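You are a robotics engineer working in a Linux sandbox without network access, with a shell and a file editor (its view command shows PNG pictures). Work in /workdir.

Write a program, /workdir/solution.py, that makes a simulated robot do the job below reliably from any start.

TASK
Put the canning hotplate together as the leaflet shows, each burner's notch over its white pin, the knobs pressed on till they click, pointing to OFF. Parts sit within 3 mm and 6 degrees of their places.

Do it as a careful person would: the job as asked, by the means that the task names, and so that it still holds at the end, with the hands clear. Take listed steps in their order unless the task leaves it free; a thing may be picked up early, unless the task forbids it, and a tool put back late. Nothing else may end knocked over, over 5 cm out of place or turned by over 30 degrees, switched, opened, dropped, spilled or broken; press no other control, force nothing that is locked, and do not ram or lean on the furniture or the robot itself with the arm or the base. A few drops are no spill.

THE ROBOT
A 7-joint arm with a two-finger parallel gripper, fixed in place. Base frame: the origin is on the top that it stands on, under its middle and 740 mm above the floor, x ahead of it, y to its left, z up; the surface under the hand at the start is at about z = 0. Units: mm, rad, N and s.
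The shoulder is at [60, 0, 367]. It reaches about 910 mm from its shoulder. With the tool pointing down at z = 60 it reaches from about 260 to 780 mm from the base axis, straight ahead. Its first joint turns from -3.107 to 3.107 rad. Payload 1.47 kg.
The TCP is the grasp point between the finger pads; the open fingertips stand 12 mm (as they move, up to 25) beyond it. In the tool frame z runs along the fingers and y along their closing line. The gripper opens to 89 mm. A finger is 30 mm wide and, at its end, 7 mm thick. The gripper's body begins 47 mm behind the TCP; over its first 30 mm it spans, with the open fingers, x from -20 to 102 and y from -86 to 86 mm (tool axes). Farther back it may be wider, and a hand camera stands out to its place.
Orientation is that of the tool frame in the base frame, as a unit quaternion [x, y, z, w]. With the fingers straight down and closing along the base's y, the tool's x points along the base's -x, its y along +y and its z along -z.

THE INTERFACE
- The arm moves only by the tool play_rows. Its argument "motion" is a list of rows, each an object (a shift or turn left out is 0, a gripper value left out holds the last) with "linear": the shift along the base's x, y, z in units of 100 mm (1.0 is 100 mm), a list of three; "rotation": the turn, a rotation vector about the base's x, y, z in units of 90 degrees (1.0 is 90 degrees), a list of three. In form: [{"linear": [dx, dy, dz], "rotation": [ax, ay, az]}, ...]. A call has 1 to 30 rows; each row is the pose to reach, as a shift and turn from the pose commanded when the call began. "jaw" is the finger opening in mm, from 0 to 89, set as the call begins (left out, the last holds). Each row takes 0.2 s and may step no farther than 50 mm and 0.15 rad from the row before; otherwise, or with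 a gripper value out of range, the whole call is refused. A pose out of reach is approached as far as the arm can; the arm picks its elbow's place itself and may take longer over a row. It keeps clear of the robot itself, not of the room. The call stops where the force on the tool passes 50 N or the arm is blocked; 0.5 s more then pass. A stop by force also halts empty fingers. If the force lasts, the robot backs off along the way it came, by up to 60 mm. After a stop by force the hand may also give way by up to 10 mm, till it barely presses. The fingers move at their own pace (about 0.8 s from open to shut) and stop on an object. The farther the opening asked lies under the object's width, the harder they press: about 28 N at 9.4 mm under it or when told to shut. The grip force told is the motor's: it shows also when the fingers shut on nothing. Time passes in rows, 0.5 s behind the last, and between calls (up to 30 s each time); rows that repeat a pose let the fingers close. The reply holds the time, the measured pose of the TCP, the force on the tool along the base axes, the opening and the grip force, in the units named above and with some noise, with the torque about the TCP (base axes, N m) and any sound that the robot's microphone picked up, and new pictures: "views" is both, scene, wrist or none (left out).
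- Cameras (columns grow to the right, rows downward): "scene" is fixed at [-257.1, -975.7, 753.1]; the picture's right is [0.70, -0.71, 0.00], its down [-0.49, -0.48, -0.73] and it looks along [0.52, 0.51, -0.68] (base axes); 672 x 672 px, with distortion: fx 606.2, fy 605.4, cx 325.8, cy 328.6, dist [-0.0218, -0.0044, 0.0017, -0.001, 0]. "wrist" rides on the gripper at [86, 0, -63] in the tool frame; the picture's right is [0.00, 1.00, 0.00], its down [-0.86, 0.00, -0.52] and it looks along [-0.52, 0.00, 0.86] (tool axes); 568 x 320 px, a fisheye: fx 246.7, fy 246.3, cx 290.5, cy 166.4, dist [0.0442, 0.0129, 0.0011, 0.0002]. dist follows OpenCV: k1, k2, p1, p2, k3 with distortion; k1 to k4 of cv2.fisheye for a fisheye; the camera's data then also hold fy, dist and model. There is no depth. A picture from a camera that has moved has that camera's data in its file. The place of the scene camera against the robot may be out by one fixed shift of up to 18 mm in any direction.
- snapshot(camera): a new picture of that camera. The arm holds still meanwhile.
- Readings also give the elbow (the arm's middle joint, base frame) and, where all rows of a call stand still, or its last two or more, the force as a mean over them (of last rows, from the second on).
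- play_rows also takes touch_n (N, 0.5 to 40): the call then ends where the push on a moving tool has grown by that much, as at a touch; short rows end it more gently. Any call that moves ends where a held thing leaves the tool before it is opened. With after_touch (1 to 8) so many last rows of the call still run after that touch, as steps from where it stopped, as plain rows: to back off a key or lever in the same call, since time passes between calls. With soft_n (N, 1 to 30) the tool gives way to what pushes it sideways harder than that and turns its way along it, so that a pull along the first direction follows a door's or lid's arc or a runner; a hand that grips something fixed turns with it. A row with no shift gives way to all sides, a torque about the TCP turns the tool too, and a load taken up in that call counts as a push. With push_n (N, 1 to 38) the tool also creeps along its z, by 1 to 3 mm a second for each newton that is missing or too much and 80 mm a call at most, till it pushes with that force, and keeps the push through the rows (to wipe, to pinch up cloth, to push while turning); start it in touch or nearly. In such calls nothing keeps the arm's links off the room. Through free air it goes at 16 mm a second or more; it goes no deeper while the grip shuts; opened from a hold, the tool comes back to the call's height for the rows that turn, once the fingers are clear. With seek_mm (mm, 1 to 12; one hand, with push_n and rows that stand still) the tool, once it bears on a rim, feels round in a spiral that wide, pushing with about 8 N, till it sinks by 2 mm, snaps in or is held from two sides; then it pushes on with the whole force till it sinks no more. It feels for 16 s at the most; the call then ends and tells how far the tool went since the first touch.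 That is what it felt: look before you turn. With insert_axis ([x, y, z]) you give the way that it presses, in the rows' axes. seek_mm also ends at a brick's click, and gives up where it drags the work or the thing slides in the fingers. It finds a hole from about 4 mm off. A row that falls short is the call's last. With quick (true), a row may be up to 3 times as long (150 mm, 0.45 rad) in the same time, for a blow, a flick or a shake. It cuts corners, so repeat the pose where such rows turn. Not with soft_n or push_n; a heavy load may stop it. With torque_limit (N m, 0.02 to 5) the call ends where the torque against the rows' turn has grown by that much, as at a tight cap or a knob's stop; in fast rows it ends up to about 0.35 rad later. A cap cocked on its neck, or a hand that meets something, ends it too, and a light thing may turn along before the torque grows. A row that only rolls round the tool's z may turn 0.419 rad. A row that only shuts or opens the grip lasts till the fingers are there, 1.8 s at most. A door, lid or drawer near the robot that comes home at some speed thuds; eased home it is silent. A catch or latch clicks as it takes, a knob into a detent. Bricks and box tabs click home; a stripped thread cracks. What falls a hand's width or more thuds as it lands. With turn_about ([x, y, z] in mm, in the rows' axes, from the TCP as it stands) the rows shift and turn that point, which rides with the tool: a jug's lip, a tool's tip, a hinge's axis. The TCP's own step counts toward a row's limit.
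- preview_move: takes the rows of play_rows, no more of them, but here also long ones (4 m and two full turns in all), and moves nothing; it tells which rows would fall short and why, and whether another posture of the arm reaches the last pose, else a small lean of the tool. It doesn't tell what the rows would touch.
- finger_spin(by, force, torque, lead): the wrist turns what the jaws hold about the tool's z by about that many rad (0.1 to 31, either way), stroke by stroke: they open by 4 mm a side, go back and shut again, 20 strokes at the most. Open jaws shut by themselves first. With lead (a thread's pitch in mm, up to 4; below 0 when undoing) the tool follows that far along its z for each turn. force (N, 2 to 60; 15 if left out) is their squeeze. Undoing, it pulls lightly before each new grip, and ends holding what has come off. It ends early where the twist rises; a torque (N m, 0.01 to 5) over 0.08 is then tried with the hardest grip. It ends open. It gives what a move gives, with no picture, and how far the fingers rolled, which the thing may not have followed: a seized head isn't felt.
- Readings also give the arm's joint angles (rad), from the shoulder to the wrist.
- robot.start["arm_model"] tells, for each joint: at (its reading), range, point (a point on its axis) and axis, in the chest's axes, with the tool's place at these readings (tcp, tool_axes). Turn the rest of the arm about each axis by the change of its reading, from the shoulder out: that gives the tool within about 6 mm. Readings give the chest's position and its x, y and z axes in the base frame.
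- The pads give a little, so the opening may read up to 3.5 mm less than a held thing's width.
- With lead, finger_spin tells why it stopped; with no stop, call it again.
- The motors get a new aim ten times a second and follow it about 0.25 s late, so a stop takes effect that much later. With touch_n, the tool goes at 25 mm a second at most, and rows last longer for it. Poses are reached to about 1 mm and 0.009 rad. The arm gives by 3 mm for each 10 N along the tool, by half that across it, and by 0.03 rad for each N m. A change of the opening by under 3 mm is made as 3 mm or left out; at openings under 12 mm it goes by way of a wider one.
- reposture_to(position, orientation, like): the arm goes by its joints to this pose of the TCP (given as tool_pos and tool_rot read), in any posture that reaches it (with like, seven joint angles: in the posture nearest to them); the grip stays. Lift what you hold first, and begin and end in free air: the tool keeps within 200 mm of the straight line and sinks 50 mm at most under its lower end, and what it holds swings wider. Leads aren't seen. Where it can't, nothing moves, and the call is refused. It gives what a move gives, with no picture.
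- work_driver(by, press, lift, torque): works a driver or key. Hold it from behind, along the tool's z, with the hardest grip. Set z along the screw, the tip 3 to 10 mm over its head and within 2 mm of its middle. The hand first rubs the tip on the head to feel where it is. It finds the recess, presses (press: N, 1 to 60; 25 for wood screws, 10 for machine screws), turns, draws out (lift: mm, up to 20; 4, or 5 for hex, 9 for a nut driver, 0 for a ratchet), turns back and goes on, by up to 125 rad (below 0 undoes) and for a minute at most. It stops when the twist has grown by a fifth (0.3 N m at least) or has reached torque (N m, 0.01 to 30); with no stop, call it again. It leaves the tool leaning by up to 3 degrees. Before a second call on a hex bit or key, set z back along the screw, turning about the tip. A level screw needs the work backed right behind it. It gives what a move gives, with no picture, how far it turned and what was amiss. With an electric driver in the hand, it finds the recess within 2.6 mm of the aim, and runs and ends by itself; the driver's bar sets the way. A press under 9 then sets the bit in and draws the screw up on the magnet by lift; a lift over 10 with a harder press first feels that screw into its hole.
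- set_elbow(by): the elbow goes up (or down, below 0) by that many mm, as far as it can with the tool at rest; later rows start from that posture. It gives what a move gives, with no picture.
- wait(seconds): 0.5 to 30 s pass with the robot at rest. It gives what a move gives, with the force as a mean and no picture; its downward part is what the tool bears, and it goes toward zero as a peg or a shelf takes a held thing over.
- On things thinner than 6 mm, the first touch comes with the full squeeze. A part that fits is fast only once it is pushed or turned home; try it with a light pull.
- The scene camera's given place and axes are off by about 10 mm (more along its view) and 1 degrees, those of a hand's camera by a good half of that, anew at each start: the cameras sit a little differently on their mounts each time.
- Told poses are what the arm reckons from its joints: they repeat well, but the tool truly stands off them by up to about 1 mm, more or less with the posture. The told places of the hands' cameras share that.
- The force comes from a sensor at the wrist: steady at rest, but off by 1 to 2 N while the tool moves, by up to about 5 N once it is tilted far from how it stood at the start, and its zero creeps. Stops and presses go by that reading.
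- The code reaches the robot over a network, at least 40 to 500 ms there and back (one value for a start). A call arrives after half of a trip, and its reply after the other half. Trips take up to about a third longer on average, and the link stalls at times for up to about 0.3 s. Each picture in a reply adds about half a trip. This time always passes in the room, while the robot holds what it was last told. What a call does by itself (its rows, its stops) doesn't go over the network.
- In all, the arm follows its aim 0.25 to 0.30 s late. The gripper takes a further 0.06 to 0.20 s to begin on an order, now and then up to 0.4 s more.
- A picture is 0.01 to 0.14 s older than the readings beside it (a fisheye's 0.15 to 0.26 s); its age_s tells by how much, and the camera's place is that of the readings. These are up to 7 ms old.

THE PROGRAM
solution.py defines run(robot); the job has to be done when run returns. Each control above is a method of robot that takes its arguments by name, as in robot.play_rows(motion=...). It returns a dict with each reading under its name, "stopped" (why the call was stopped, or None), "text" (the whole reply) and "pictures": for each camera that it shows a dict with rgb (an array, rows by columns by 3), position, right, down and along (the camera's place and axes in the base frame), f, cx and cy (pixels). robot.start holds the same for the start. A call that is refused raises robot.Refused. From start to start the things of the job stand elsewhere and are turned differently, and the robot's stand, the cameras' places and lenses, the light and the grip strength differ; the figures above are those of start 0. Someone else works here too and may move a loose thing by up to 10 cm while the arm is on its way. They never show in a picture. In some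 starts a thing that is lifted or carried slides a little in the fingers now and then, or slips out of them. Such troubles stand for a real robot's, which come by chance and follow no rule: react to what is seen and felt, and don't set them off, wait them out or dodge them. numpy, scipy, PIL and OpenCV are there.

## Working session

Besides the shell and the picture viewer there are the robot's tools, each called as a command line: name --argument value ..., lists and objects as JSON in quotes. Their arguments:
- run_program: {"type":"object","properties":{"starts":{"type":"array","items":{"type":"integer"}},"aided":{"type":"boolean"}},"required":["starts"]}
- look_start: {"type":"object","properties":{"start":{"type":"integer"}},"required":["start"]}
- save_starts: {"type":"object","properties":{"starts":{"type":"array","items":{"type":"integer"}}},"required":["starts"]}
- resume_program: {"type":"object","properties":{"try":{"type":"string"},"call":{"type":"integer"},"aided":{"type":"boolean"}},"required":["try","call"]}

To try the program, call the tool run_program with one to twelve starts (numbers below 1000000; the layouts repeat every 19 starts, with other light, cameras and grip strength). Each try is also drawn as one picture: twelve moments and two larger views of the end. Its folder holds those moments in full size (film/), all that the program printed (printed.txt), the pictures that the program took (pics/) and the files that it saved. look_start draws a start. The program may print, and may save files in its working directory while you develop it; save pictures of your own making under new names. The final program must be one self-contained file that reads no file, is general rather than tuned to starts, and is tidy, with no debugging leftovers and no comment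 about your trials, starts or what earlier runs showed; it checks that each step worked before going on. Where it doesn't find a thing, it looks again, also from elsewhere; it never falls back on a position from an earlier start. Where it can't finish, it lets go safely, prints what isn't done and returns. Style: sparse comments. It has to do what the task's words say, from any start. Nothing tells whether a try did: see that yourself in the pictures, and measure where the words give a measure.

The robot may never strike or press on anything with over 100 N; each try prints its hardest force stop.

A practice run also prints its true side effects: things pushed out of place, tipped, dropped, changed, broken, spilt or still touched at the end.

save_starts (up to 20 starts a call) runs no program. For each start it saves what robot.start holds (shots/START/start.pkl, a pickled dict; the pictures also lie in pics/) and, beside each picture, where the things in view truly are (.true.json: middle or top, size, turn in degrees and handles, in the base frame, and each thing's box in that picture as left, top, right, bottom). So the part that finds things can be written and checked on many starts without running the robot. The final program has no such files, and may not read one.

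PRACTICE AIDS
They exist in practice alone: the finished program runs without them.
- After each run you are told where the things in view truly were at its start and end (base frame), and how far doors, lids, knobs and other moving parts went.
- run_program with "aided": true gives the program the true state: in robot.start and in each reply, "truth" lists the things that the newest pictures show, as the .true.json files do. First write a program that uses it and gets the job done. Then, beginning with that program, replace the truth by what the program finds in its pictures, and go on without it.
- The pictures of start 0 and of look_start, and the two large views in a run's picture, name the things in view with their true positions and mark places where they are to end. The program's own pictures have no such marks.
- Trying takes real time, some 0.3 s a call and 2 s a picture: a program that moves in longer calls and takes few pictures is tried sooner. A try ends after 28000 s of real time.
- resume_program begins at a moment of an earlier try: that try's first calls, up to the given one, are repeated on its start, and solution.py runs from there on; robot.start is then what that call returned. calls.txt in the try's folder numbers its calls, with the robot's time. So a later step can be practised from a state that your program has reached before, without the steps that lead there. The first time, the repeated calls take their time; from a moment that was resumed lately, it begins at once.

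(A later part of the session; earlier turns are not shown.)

View /workdir/dev/m0.png

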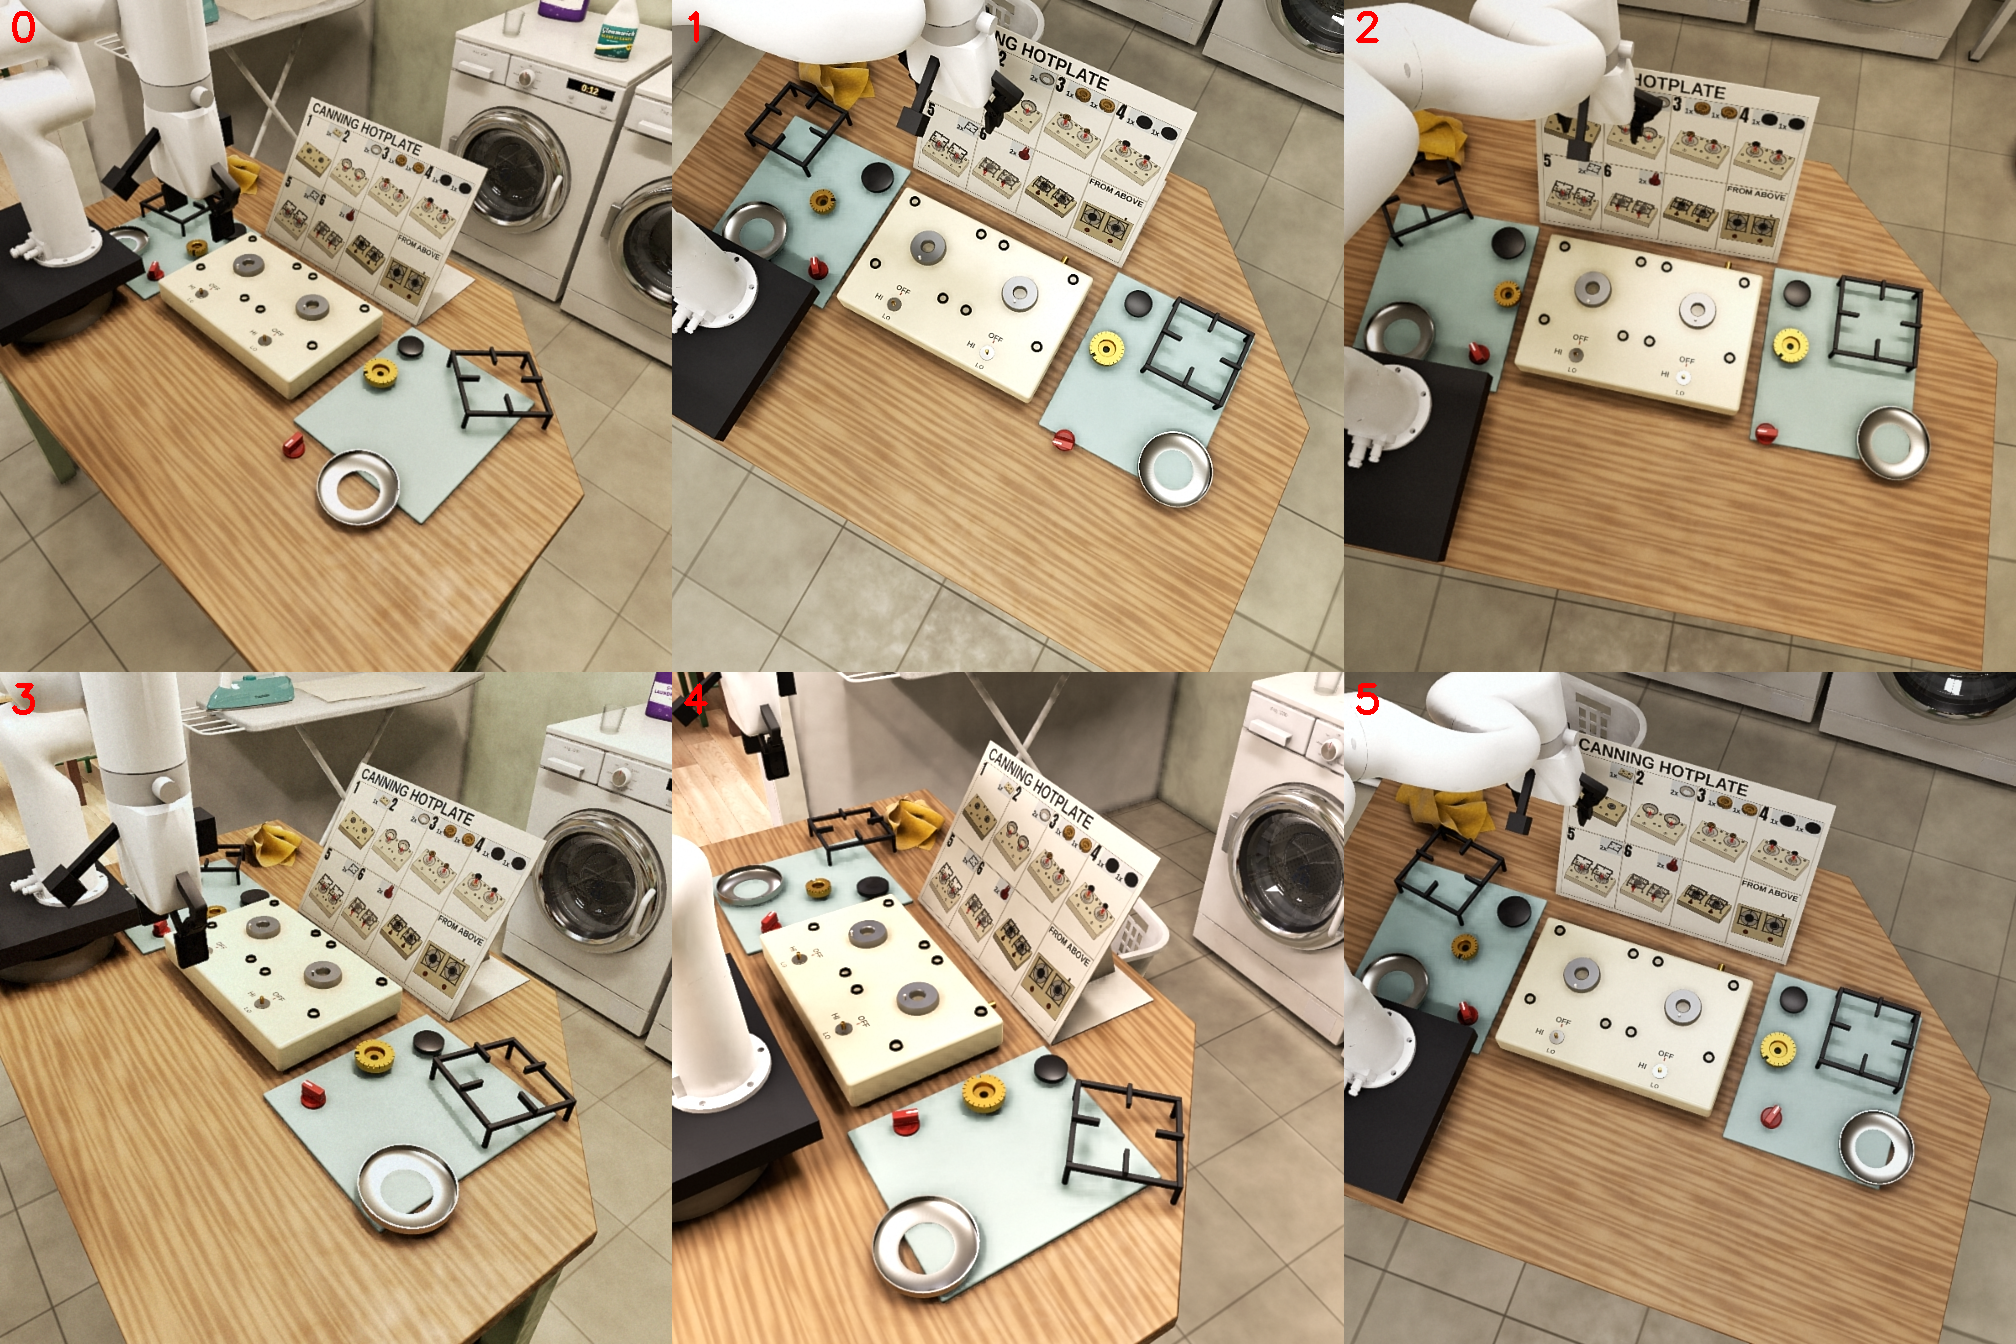

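View /workdir/dev/m6.png

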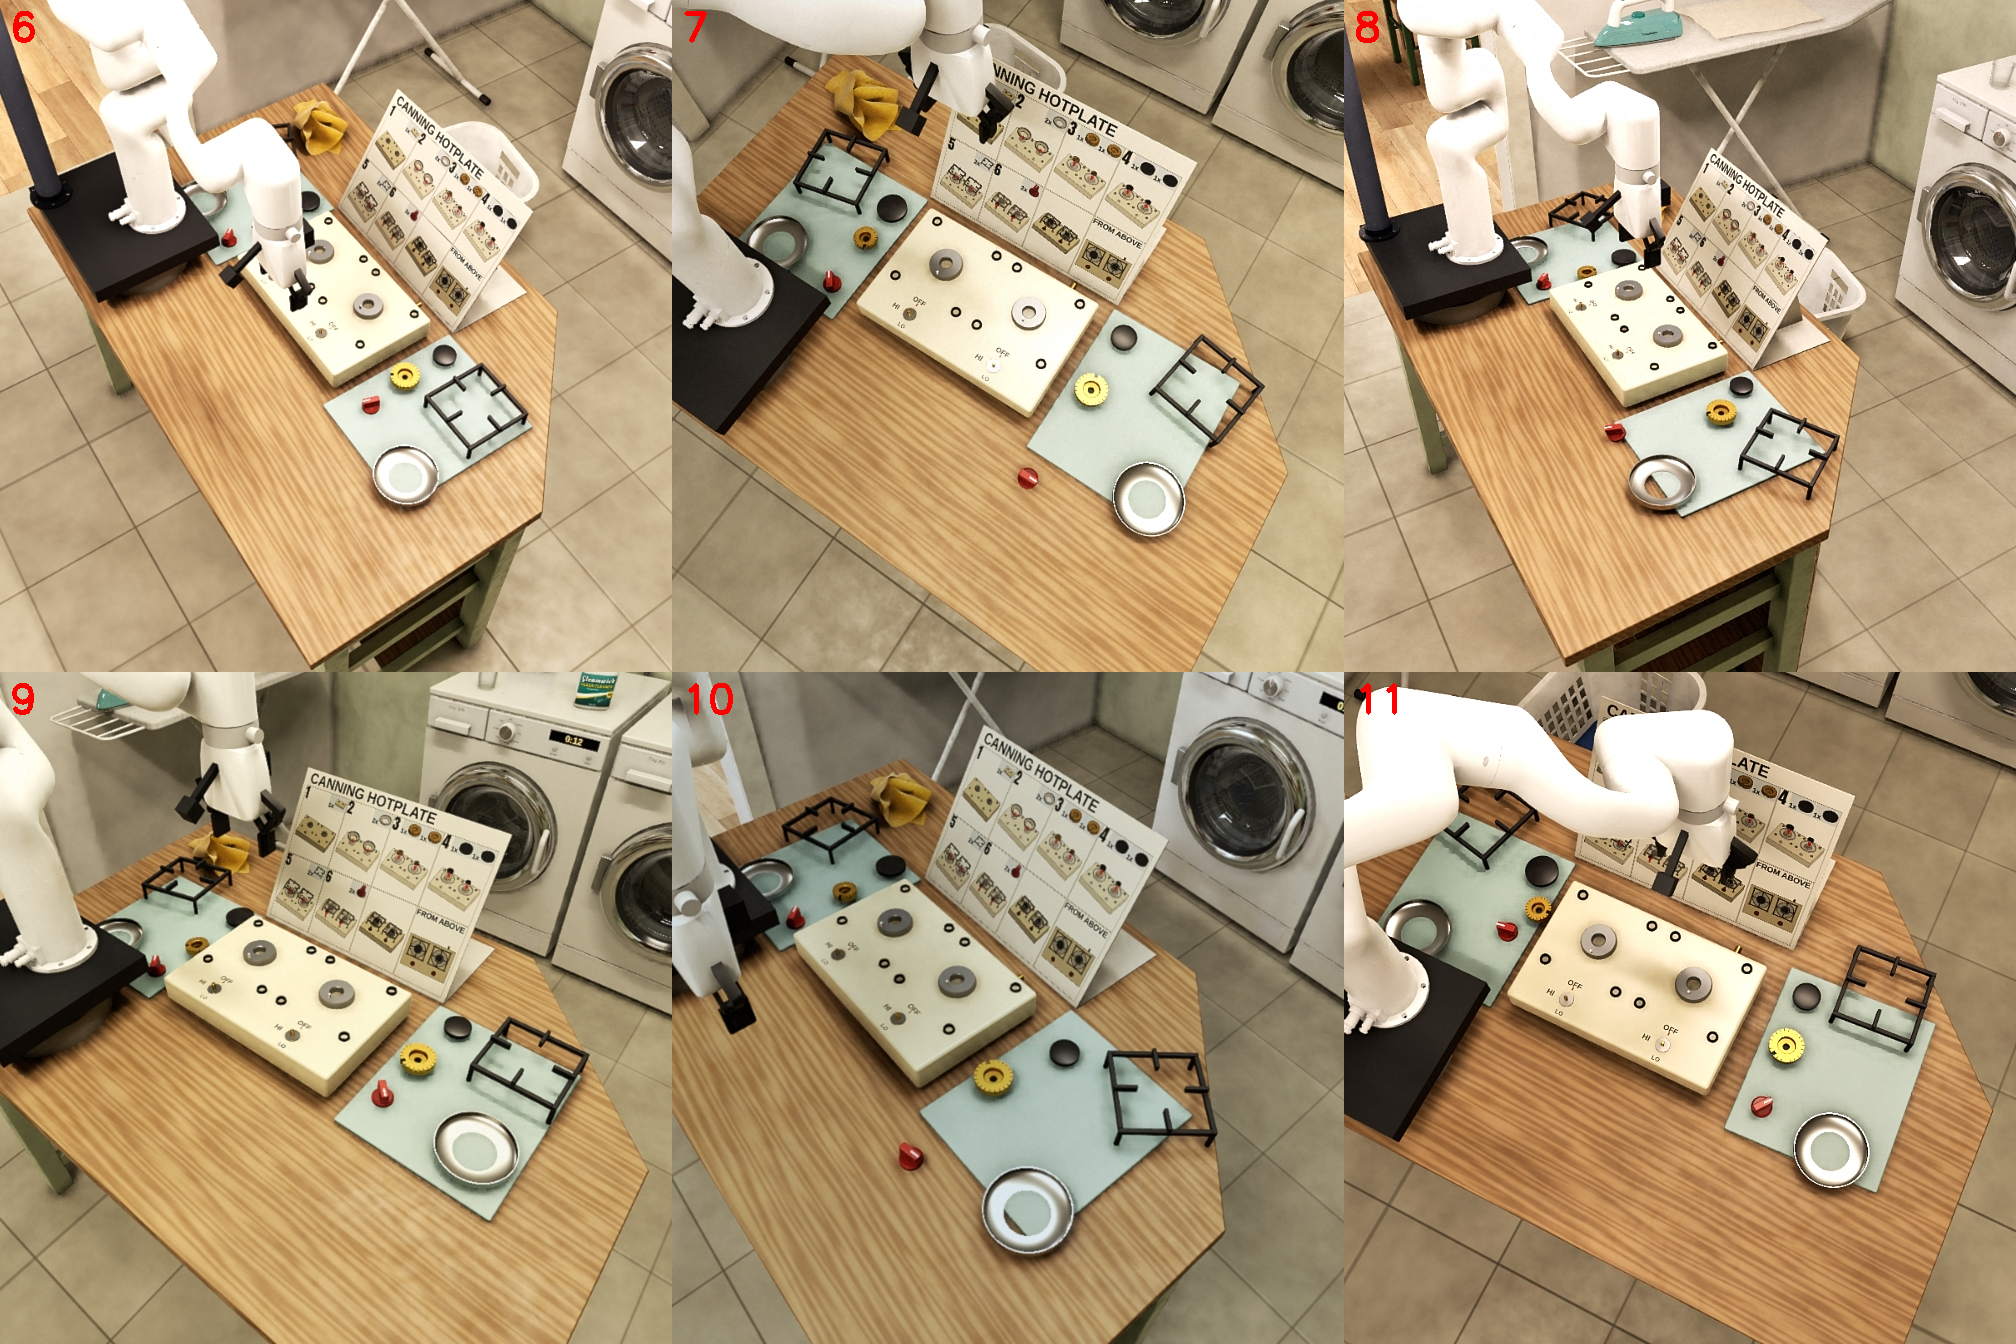

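View /workdir/dev/m12.png

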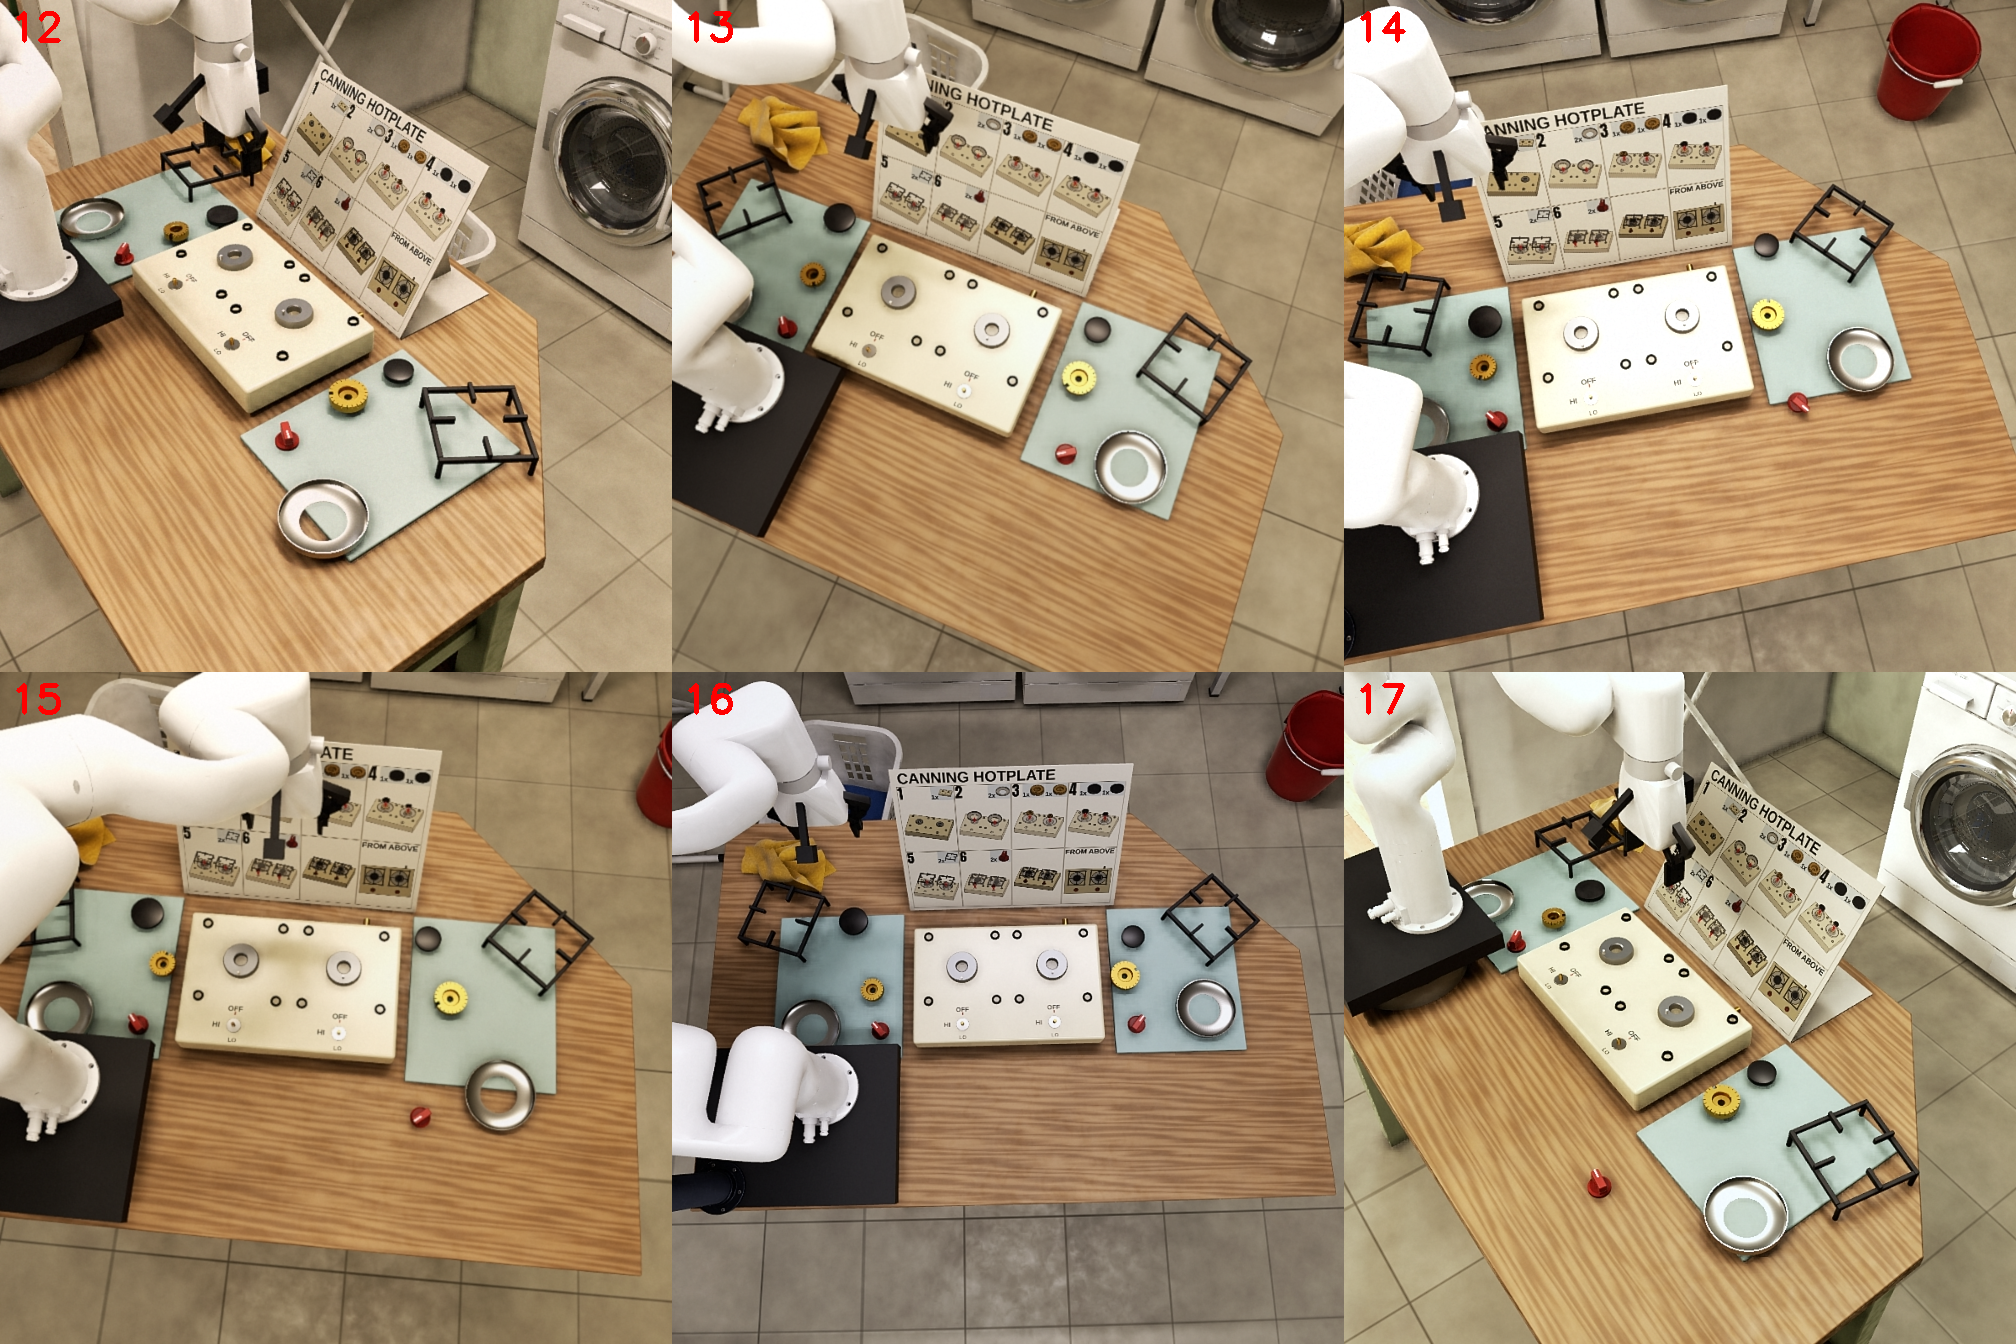

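View /workdir/dev/w0.png

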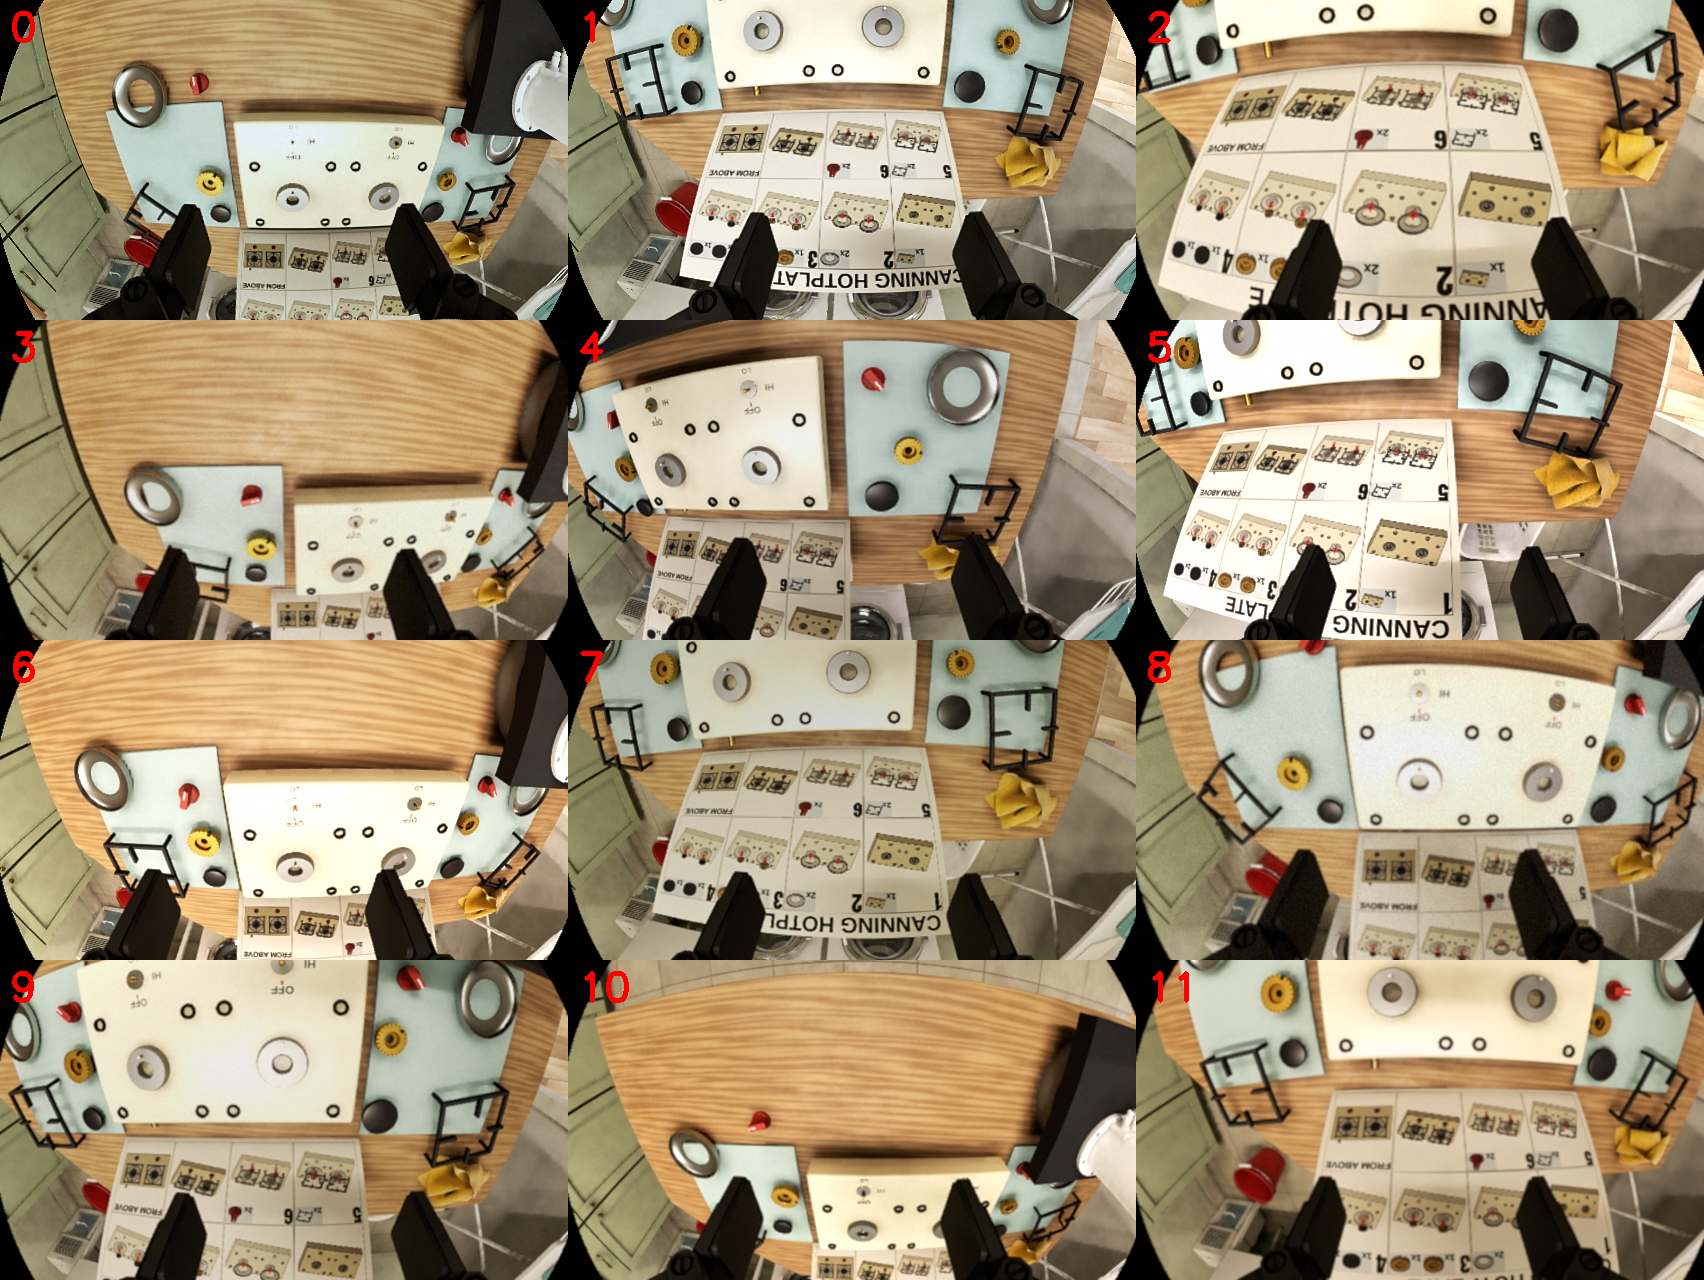

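View /workdir/dev/w1.png

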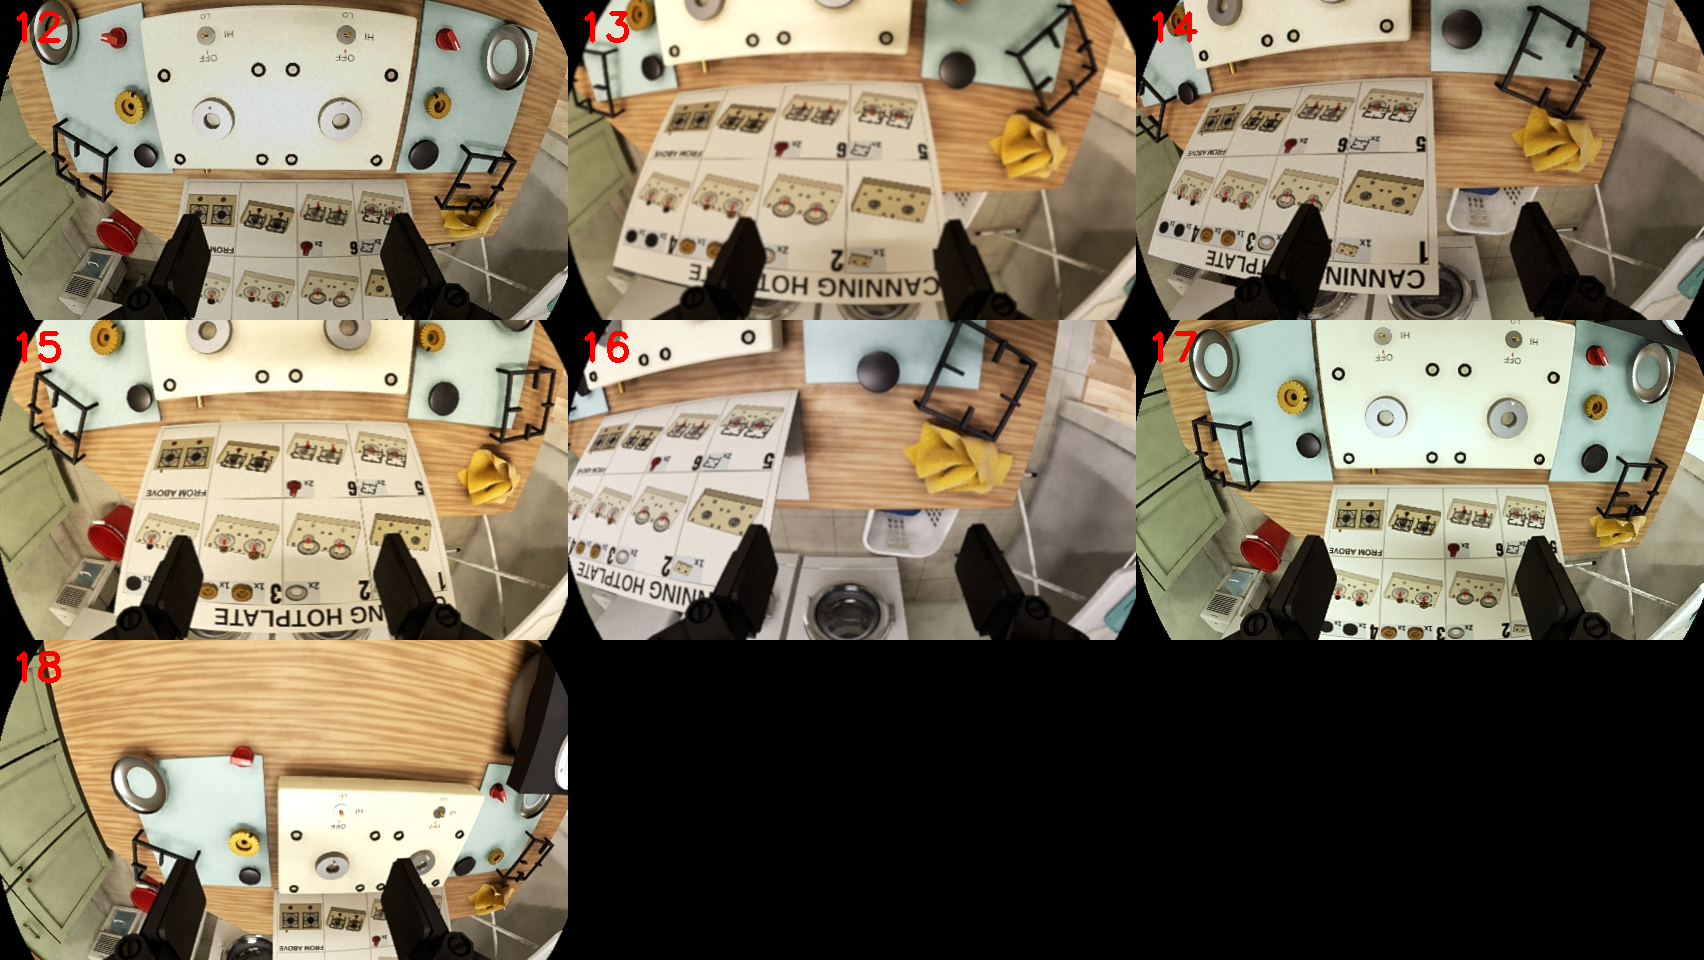

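```bash
cd /workdir; python3 - <<'E'
import json,pickle
for s in range(19):
    th=json.load(open(f'/workdir/shots/{s}/pics/000_scene.true.json'))['things']
    th2=json.load(open(f'/workdir/shots/{s}/pics/000_wrist.true.json'))['things']
    seen=set()
    out=[]
    for x in th+th2:
        k=(x['name'],tuple(x.get('centre',x.get('top',[]))))
        if k in seen: continue
        seen.add(k)
        if 'tilt' not in x: print('   !!',x); continue
        n=x['name'].replace('canning hotplate ','').replace('canning ','').replace('burner ','')
        out.append(f"{n}({x['centre'][0]:.0f},{x['centre'][1]:.0f},{x['centre'][2]:.0f};{x['yaw']:.0f}"+(f";t{x['tilt']}" if x['tilt'] else '')+")")
    print(s,' '.join(out))
E
python3 - <<'E'
import cv2
a=cv2.imread('/workdir/shots/16/pics/000_scene.png')[85:245,210:470]
cv2.imwrite('/workdir/dev/z.png',cv2.resize(a,None,fx=5,fy=5,interpolation=cv2.INTER_CUBIC))
a=cv2.imread('/workdir/shots/2/pics/000_wrist.png')[::-1,::-1]
cv2.imwrite('/workdir/dev/z2.png',cv2.resize(a,None,fx=3,fy=3,interpolation=cv2.INTER_CUBIC))
E
```

```text
0 hotplate(270,-330,40;-90) drip ring(187,55,16;-90) large head(285,-580,19;-125) large cap(380,-80,16;-90) pan support(357,66,28;8;t4) drip ring(103,-696,14;-112;t6) small head(285,-80,19;-55) small cap(373,-574,16;-105) pan support(391,-737,28;136;t4) knob(180,-80,21;-50) knob(91,-576,13;93)
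1 hotplate(270,-330,40;-90) drip ring(187,55,16;-90) large head(285,-580,19;-125) large cap(380,-80,16;-90) pan support(397,98,28;-3;t3) drip ring(162,-759,16;-69) small head(291,-22,19;31) small cap(383,-593,16;11) pan support(348,-713,32;-90) knob(180,-80,21;-50) knob(117,-587,19;14;t25) leaflet(530,-330,133;-90)
2 hotplate(286,-334,40;-92) drip ring(187,55,16;-90) large head(285,-580,19;-125) large cap(380,-80,16;-90) pan support(436,89,28;-146;t4) drip ring(159,-761,16;27) small head(287,-104,19;36) small cap(380,-580,16;-90) pan support(348,-713,32;-90) knob(180,-80,21;-50) knob(138,-562,21;4) leaflet(530,-330,133;-90) board(275,5,4;-90)
3 hotplate(283,-337,40;-88) drip ring(187,55,16;-90) large head(285,-580,19;-125) large cap(380,-80,16;-90) pan support(371,93,28;56;t4) drip ring(183,-770,16;-62) small head(282,-100,19;-139) small cap(372,-598,16;-144) pan support(383,-726,28;-102;t4) knob(180,-80,21;-50) knob(175,-588,21;17) second board(275,-665,4;-90)
4 hotplate(320,120,40;-90) drip ring(237,505,16;-90) large head(349,-133,19;167) large cap(424,387,16;131) pan support(460,567,28;175;t3) drip ring(189,-281,16;-30) small head(337,425,19;-180) small cap(451,-138,16;-125) pan support(460,-284,28;49;t4) knob(230,370,21;-50) knob(244,-118,21;-110) board(325,455,4;-90) leaflet(580,120,133;-90)
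   !! {'name': 'yellow napkin', 'centre': [542.0, 122.0, 21.0], 'corners': [[590.0, 222.0, 5.0], [529.0, 222.0, 1.0], [481.0, 52.0, 6.0], [593.0, 72.0, 32.0]], 'top_z': 68.0, 'own_corners': [[590.0, 222.0, 5.0], [539.0, 141.0, 1.0], [531.0, 23.0, 1.0], [550.0, 142.0, 61.0]], 'lies_open': 0.17, 'box': [51, 111, 152, 172]}
5 hotplate(270,-330,40;-90) drip ring(187,55,16;-90) large head(285,-580,19;-125) large cap(380,-80,16;-90) pan support(408,50,28;-101;t4) drip ring(184,-769,16;169) small head(288,-30,19;-85) small cap(380,-580,16;-90) pan support(348,-713,32;-90) knob(180,-80,21;-50) knob(178,-602,21;-109) leaflet(538,-340,133;-90) board(275,5,4;-90)
6 hotplate(284,-341,40;-89) drip ring(187,55,16;-90) large head(285,-580,19;-125) large cap(380,-80,16;-90) pan support(385,110,28;-24;t4) drip ring(165,-748,16;-180) small head(257,-99,19;9) small cap(380,-580,16;-90) pan support(348,-713,32;-90) knob(180,-80,21;-50) knob(198,-592,21;71) second board(275,-665,4;-90)
7 hotplate(289,-337,40;-90) drip ring(187,55,16;-90) large head(264,-580,19;103) large cap(366,-80,16;-168) pan support(377,47,32;-168) drip ring(160,-749,16;-39) small head(285,-80,19;-55) small cap(380,-580,16;-90) pan support(372,-745,28;-100;t3) knob(180,-80,21;-50) knob(83,-568,13;-180) leaflet(530,-330,133;-90) board(275,5,4;-90)
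8 hotplate(284,-340,40;-91) drip ring(187,55,16;-90) large head(305,-627,19;-102) large cap(380,-80,16;-90) pan support(381,117,28;-152;t3) drip ring(130,-717,16;65) small head(276,-104,19;83) small cap(380,-580,16;-90) pan support(357,-772,28;-58;t4) knob(180,-80,21;-50) knob(114,-568,18;59;t19) leaflet(530,-330,133;-90) second board(275,-665,4;-90)
9 hotplate(270,-330,40;-90) drip ring(187,55,16;-90) large head(285,-580,19;-125) large cap(385,-96,16;-1) pan support(397,71,28;-78;t4) drip ring(202,-727,16;-159) small head(264,-102,19;-131) small cap(387,-593,16;-46) pan support(374,-722,28;-179;t4) knob(180,-80,21;-50) knob(199,-574,21;135) leaflet(530,-330,133;-90) board(275,5,4;-90)
10 hotplate(270,-330,40;-90) drip ring(187,55,16;-90) large head(237,-570,19;161) large cap(395,-65,16;82) pan support(364,102,28;-76;t3) drip ring(145,-752,16;126) small head(285,-80,19;-55) small cap(351,-600,16;-79) pan support(397,-745,28;-129;t4) knob(180,-80,21;-50) knob(75,-591,13;-168)
11 hotplate(270,-330,40;-90) drip ring(187,55,16;-90) large head(274,-590,19;-122) large cap(380,-80,16;-90) pan support(425,61,28;77;t3) drip ring(152,-720,16;75) small head(311,-113,19;3) small cap(369,-585,16;-87) pan support(420,-698,28;4;t4) knob(256,-82,21;9) knob(169,-595,21;-127) leaflet(535,-321,133;-90) second board(268,-675,4;-87)
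12 hotplate(332,-187,40;-91) drip ring(237,205,16;-90) large head(335,-430,19;-125) large cap(430,70,16;-90) pan support(484,214,28;-95;t4) drip ring(183,-576,16;48) small head(335,70,19;-55) small cap(430,-430,16;-90) pan support(438,-589,28;-121;t4) knob(230,70,21;-50) knob(222,-438,21;157) leaflet(585,-157,133;-91) board(325,155,4;-90)
13 hotplate(278,-233,40;-91) drip ring(187,155,16;-90) large head(285,-480,19;-125) large cap(407,31,16;9) pan support(367,207,28;47;t4) drip ring(180,-607,16;81) small head(285,20,19;-55) small cap(380,-480,16;-90) pan support(374,-653,28;-108;t4) knob(180,20,21;-50) knob(161,-504,21;33) leaflet(530,-230,133;-90) board(275,105,4;-90)
   !! {'name': 'yellow napkin', 'centre': [542.0, 122.0, 20.0], 'corners': [[589.0, 223.0, 5.0], [529.0, 223.0, 1.0], [469.0, 62.0, 15.0], [531.0, 23.0, 1.0]], 'top_z': 68.0, 'own_corners': [[589.0, 223.0, 5.0], [538.0, 141.0, 1.0], [531.0, 23.0, 1.0], [548.0, 141.0, 63.0]], 'lies_open': 0.17, 'box': [-26, 216, 81, 280]}
14 hotplate(270,-330,40;-90) drip ring(187,55,16;-90) large head(279,-568,19;75) large cap(359,-78,16;-117) pan support(401,65,28;-18;t3) drip ring(172,-708,16;-126) small head(274,-69,19;-106) small cap(415,-599,16;159) pan support(413,-740,28;131;t4) knob(180,-80,21;-50) knob(116,-585,18;128;t22) leaflet(530,-330,133;-90) board(275,5,4;-90)
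15 hotplate(274,-334,40;-89) drip ring(187,55,16;-90) large head(271,-606,19;-151) large cap(383,-64,16;-76) pan support(365,126,28;-168;t3) drip ring(115,-695,15;-4;t8) small head(289,-108,19;70) small cap(379,-564,16;-89) pan support(388,-755,28;-39;t4) knob(180,-80,21;-50) knob(67,-567,13;38) leaflet(530,-330,133;-90)
   !! {'name': 'yellow napkin', 'centre': [543.0, 121.0, 22.0], 'corners': [[593.0, 221.0, 6.0], [530.0, 223.0, 5.0], [481.0, 53.0, 2.0], [531.0, 23.0, 1.0]], 'top_z': 71.0, 'own_corners': [[593.0, 221.0, 6.0], [539.0, 141.0, 1.0], [531.0, 23.0, 1.0], [554.0, 137.0, 66.0]], 'lies_open': 0.17, 'box': [69, 165, 165, 221]}
16 hotplate(270,-330,40;-90) drip ring(187,55,16;-90) large head(276,-562,19;25) large cap(408,-21,16;-103) pan support(412,118,28;161;t3) drip ring(207,-716,16;0) small head(260,-65,19;149) small cap(359,-586,16;26) pan support(390,-743,28;-141;t4) knob(180,-80,21;-50) knob(180,-580,21;-130) board(275,5,4;-90) leaflet(530,-344,133;-90)
17 hotplate(270,-330,40;-90) drip ring(187,55,16;-90) large head(257,-577,19;168) large cap(367,-36,16;-29) pan support(430,95,28;0;t3) drip ring(167,-744,16;92) small head(267,-69,19;58) small cap(346,-568,16;171) pan support(347,-766,28;-11;t4) knob(180,-80,21;-50) knob(32,-581,13;-9) leaflet(530,-330,133;-90)
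18 hotplate(288,-337,40;-92) drip ring(187,55,16;-90) large head(285,-580,19;-125) large cap(380,-80,16;-90) pan support(372,141,28;-16;t4) drip ring(166,-761,16;179) small head(353,5,19;121) small cap(380,-580,16;-90) pan support(357,-764,28;-22;t3) knob(180,-80,21;-50) knob(126,-568,21;-12) second board(275,-665,4;-90)
```

View /workdir/dev/z2.png

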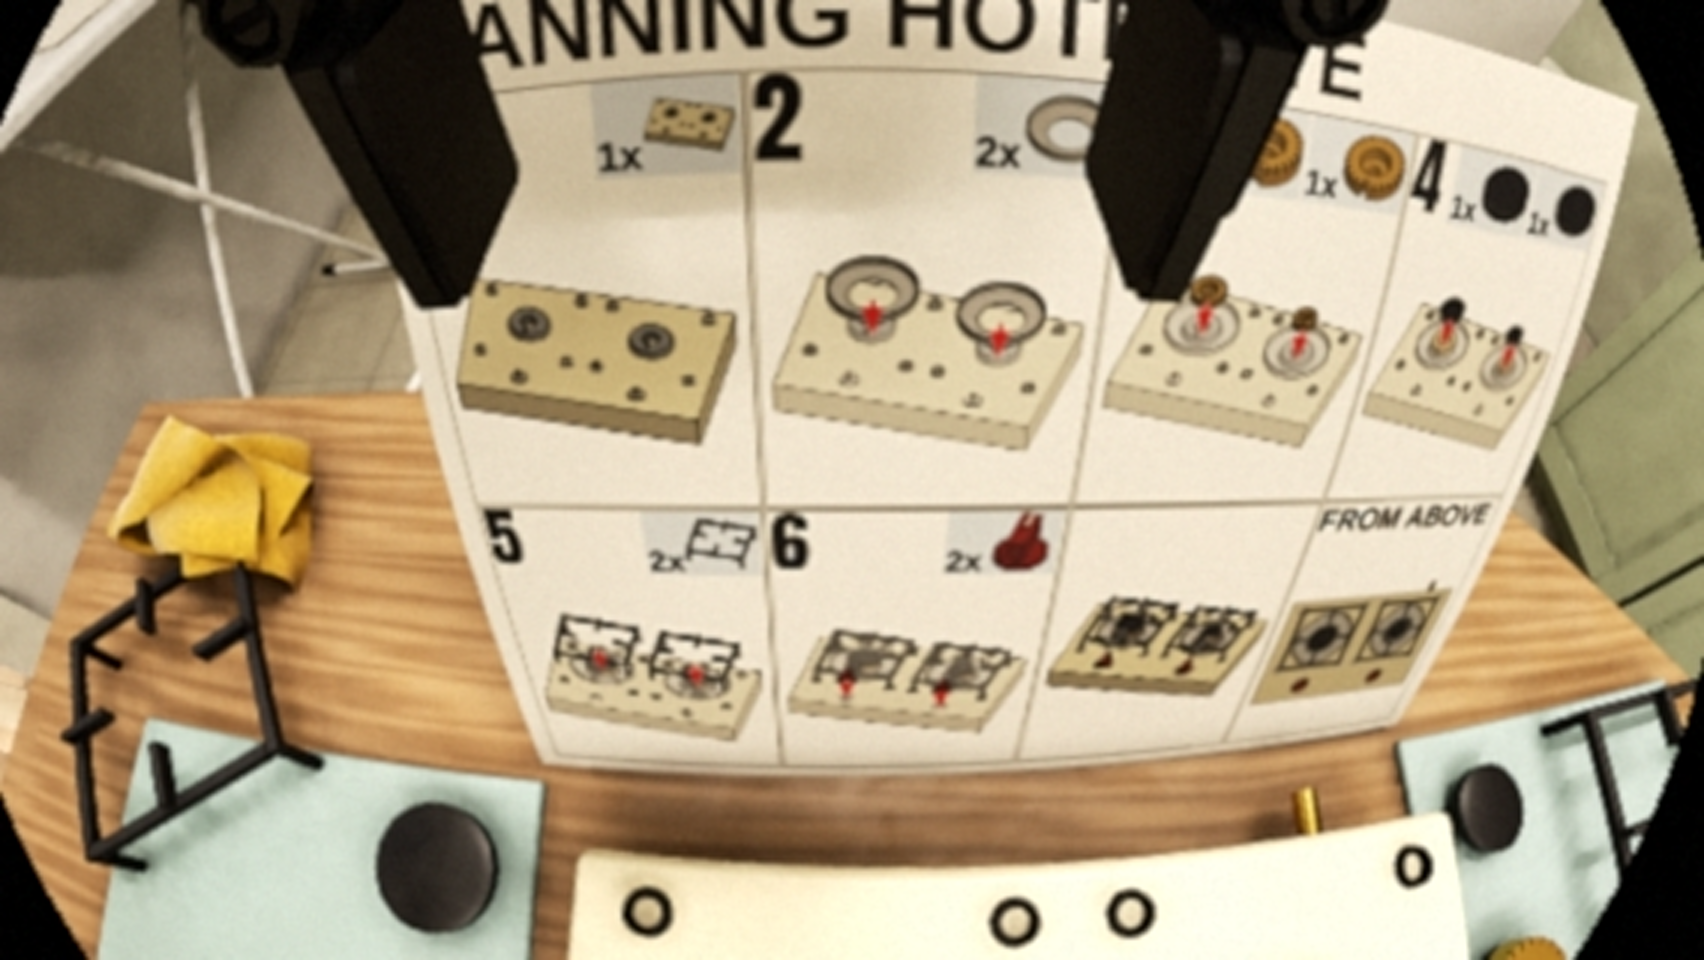

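```bash
cd /workdir; cat > dev/base.py <<'E'
import numpy as np, cv2, pickle, time
from scipy.spatial.transform import Rotation as Rot

def down(yaw=0.0):
    return Rot.from_euler('z', yaw, degrees=True) * Rot.from_quat([0, 1, 0, 0])

class Arm:
    def __init__(s, robot):
        s.r = robot; s.last = robot.start
        s.p = np.array(robot.start['tool_pos'], float); s.R = Rot.from_quat(robot.start['tool_rot'])
        s.n = 0
    def rows(s, p, R, step=45., astep=0.14):
        d = np.array(p, float) - s.p; rv = (R * s.R.inv()).as_rotvec()
        n = max(1, int(np.ceil(max(np.linalg.norm(d) / step, np.linalg.norm(rv) / astep))))
        return [dict(linear=list(d * k / n / 100), rotation=list(rv * k / n / (np.pi / 2))) for k in range(1, n + 1)]
    def go(s, p, R=None, step=45., hold=0, **kw):
        R = s.R if R is None else R
        while True:
            rows = s.rows(p, R, step)
            if len(rows) + hold <= 30: break
            rows = rows[:25]
            s.last = s.r.play_rows(motion=rows)
            s.p = s.p + np.array(rows[-1]['linear']) * 100
            s.R = Rot.from_rotvec(np.array(rows[-1]['rotation']) * np.pi / 2) * s.R
        s.last = s.r.play_rows(motion=rows + [rows[-1]] * hold, **kw)
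        s.p = np.array(p, float); s.R = R
        e = np.linalg.norm(np.array(s.last['tool_pos']) - s.p)
        if s.last['stopped'] or e > 3:
            print('  !! go', np.round(p), 'stopped', s.last['stopped'], 'err', round(e, 1))
            s.p = np.array(s.last['tool_pos'], float); s.R = Rot.from_quat(s.last['tool_rot'])
        return s.last
    def snap(s, name, cam='wrist'):
        r = s.r.snapshot(camera=cam)
        pickle.dump(r, open(f'{name}.pkl', 'wb'))
        return r
    def look(s, name, target, dist, R):
        cam = np.array([86, 0, -63.]); al = np.array([-0.52, 0, 0.86])
        s.go(np.array(target) - R.apply(cam + al * dist), R, hold=2)
        return s.snap(name)
E
cat > dev/e1.py <<'E'
def run(robot):
    a = Arm(robot)
    print(robot.start.keys()); print(robot.start.get('truth'))
    D = down()
    for tgt, R in [((240,55,20),down()),((240,55,20),down(180)),((180,-80,25),down()),((180,-80,25),down(90)),((220,-80,25),down()),((260,0,25),down()),((300,0,25),down())]:
        d = np.array(tgt) - a.p; rv = (R * a.R.inv()).as_rotvec()
        try:
            r = robot.preview_move(motion=[dict(linear=[d[0]/100,d[1]/100,0], rotation=list(rv/(np.pi/2))),dict(linear=list(d/100), rotation=list(rv/(np.pi/2)))])
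            print(tgt, r)
        except Exception as e: print('refused', e)
    r = a.go((250,-330,300), D); print(r['text']); print(r.keys())
    a.look('hp_all', (270,-330,60), 330, D)
    a.look('seatL', (305,-245,75), 190, D)
    a.look('stemL', (185,-245,75), 190, D)
    a.look('stemR', (185,-415,75), 190, D)
    a.look('seatR', (305,-415,75), 190, D)
    a.go(a.p + [0,0,80])
    T = Rot.from_euler('y', -35, degrees=True) * D
    for i,y in enumerate([-470,-380,-280,-190]):
        a.look(f'leafA{i}', (500,y,190), 210, T)
    for i,y in enumerate([-190,-280,-380,-470]):
        a.look(f'leafB{i}', (460,y,70), 230, Rot.from_euler('y', -15, degrees=True) * D)
    a.go((250,-500,250), D)
    a.look('headL', (285,-580,25), 200, D)
    a.look('capS', (373,-574,20), 200, D)
    a.go(a.p + [0,0,80])
    a.look('supR', (391,-737,40), 260, D)
    a.look('ringR', (103,-696,20), 220, D)
    a.look('knobR', (91,-576,20), 170, D)
    a.go(a.p + [0,0,200])
    a.go((330,-300,300), D)
    a.go((380,0,300), D)
    a.go((380,0,300), down(90))
    a.go((380,0,300), down(179))
    a.look('left_all', (250,0,20), 350, down(179))
    a.snap('scene_end','scene')
E
cat dev/base.py dev/e1.py > solution.py
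```

```text
(no output)
```

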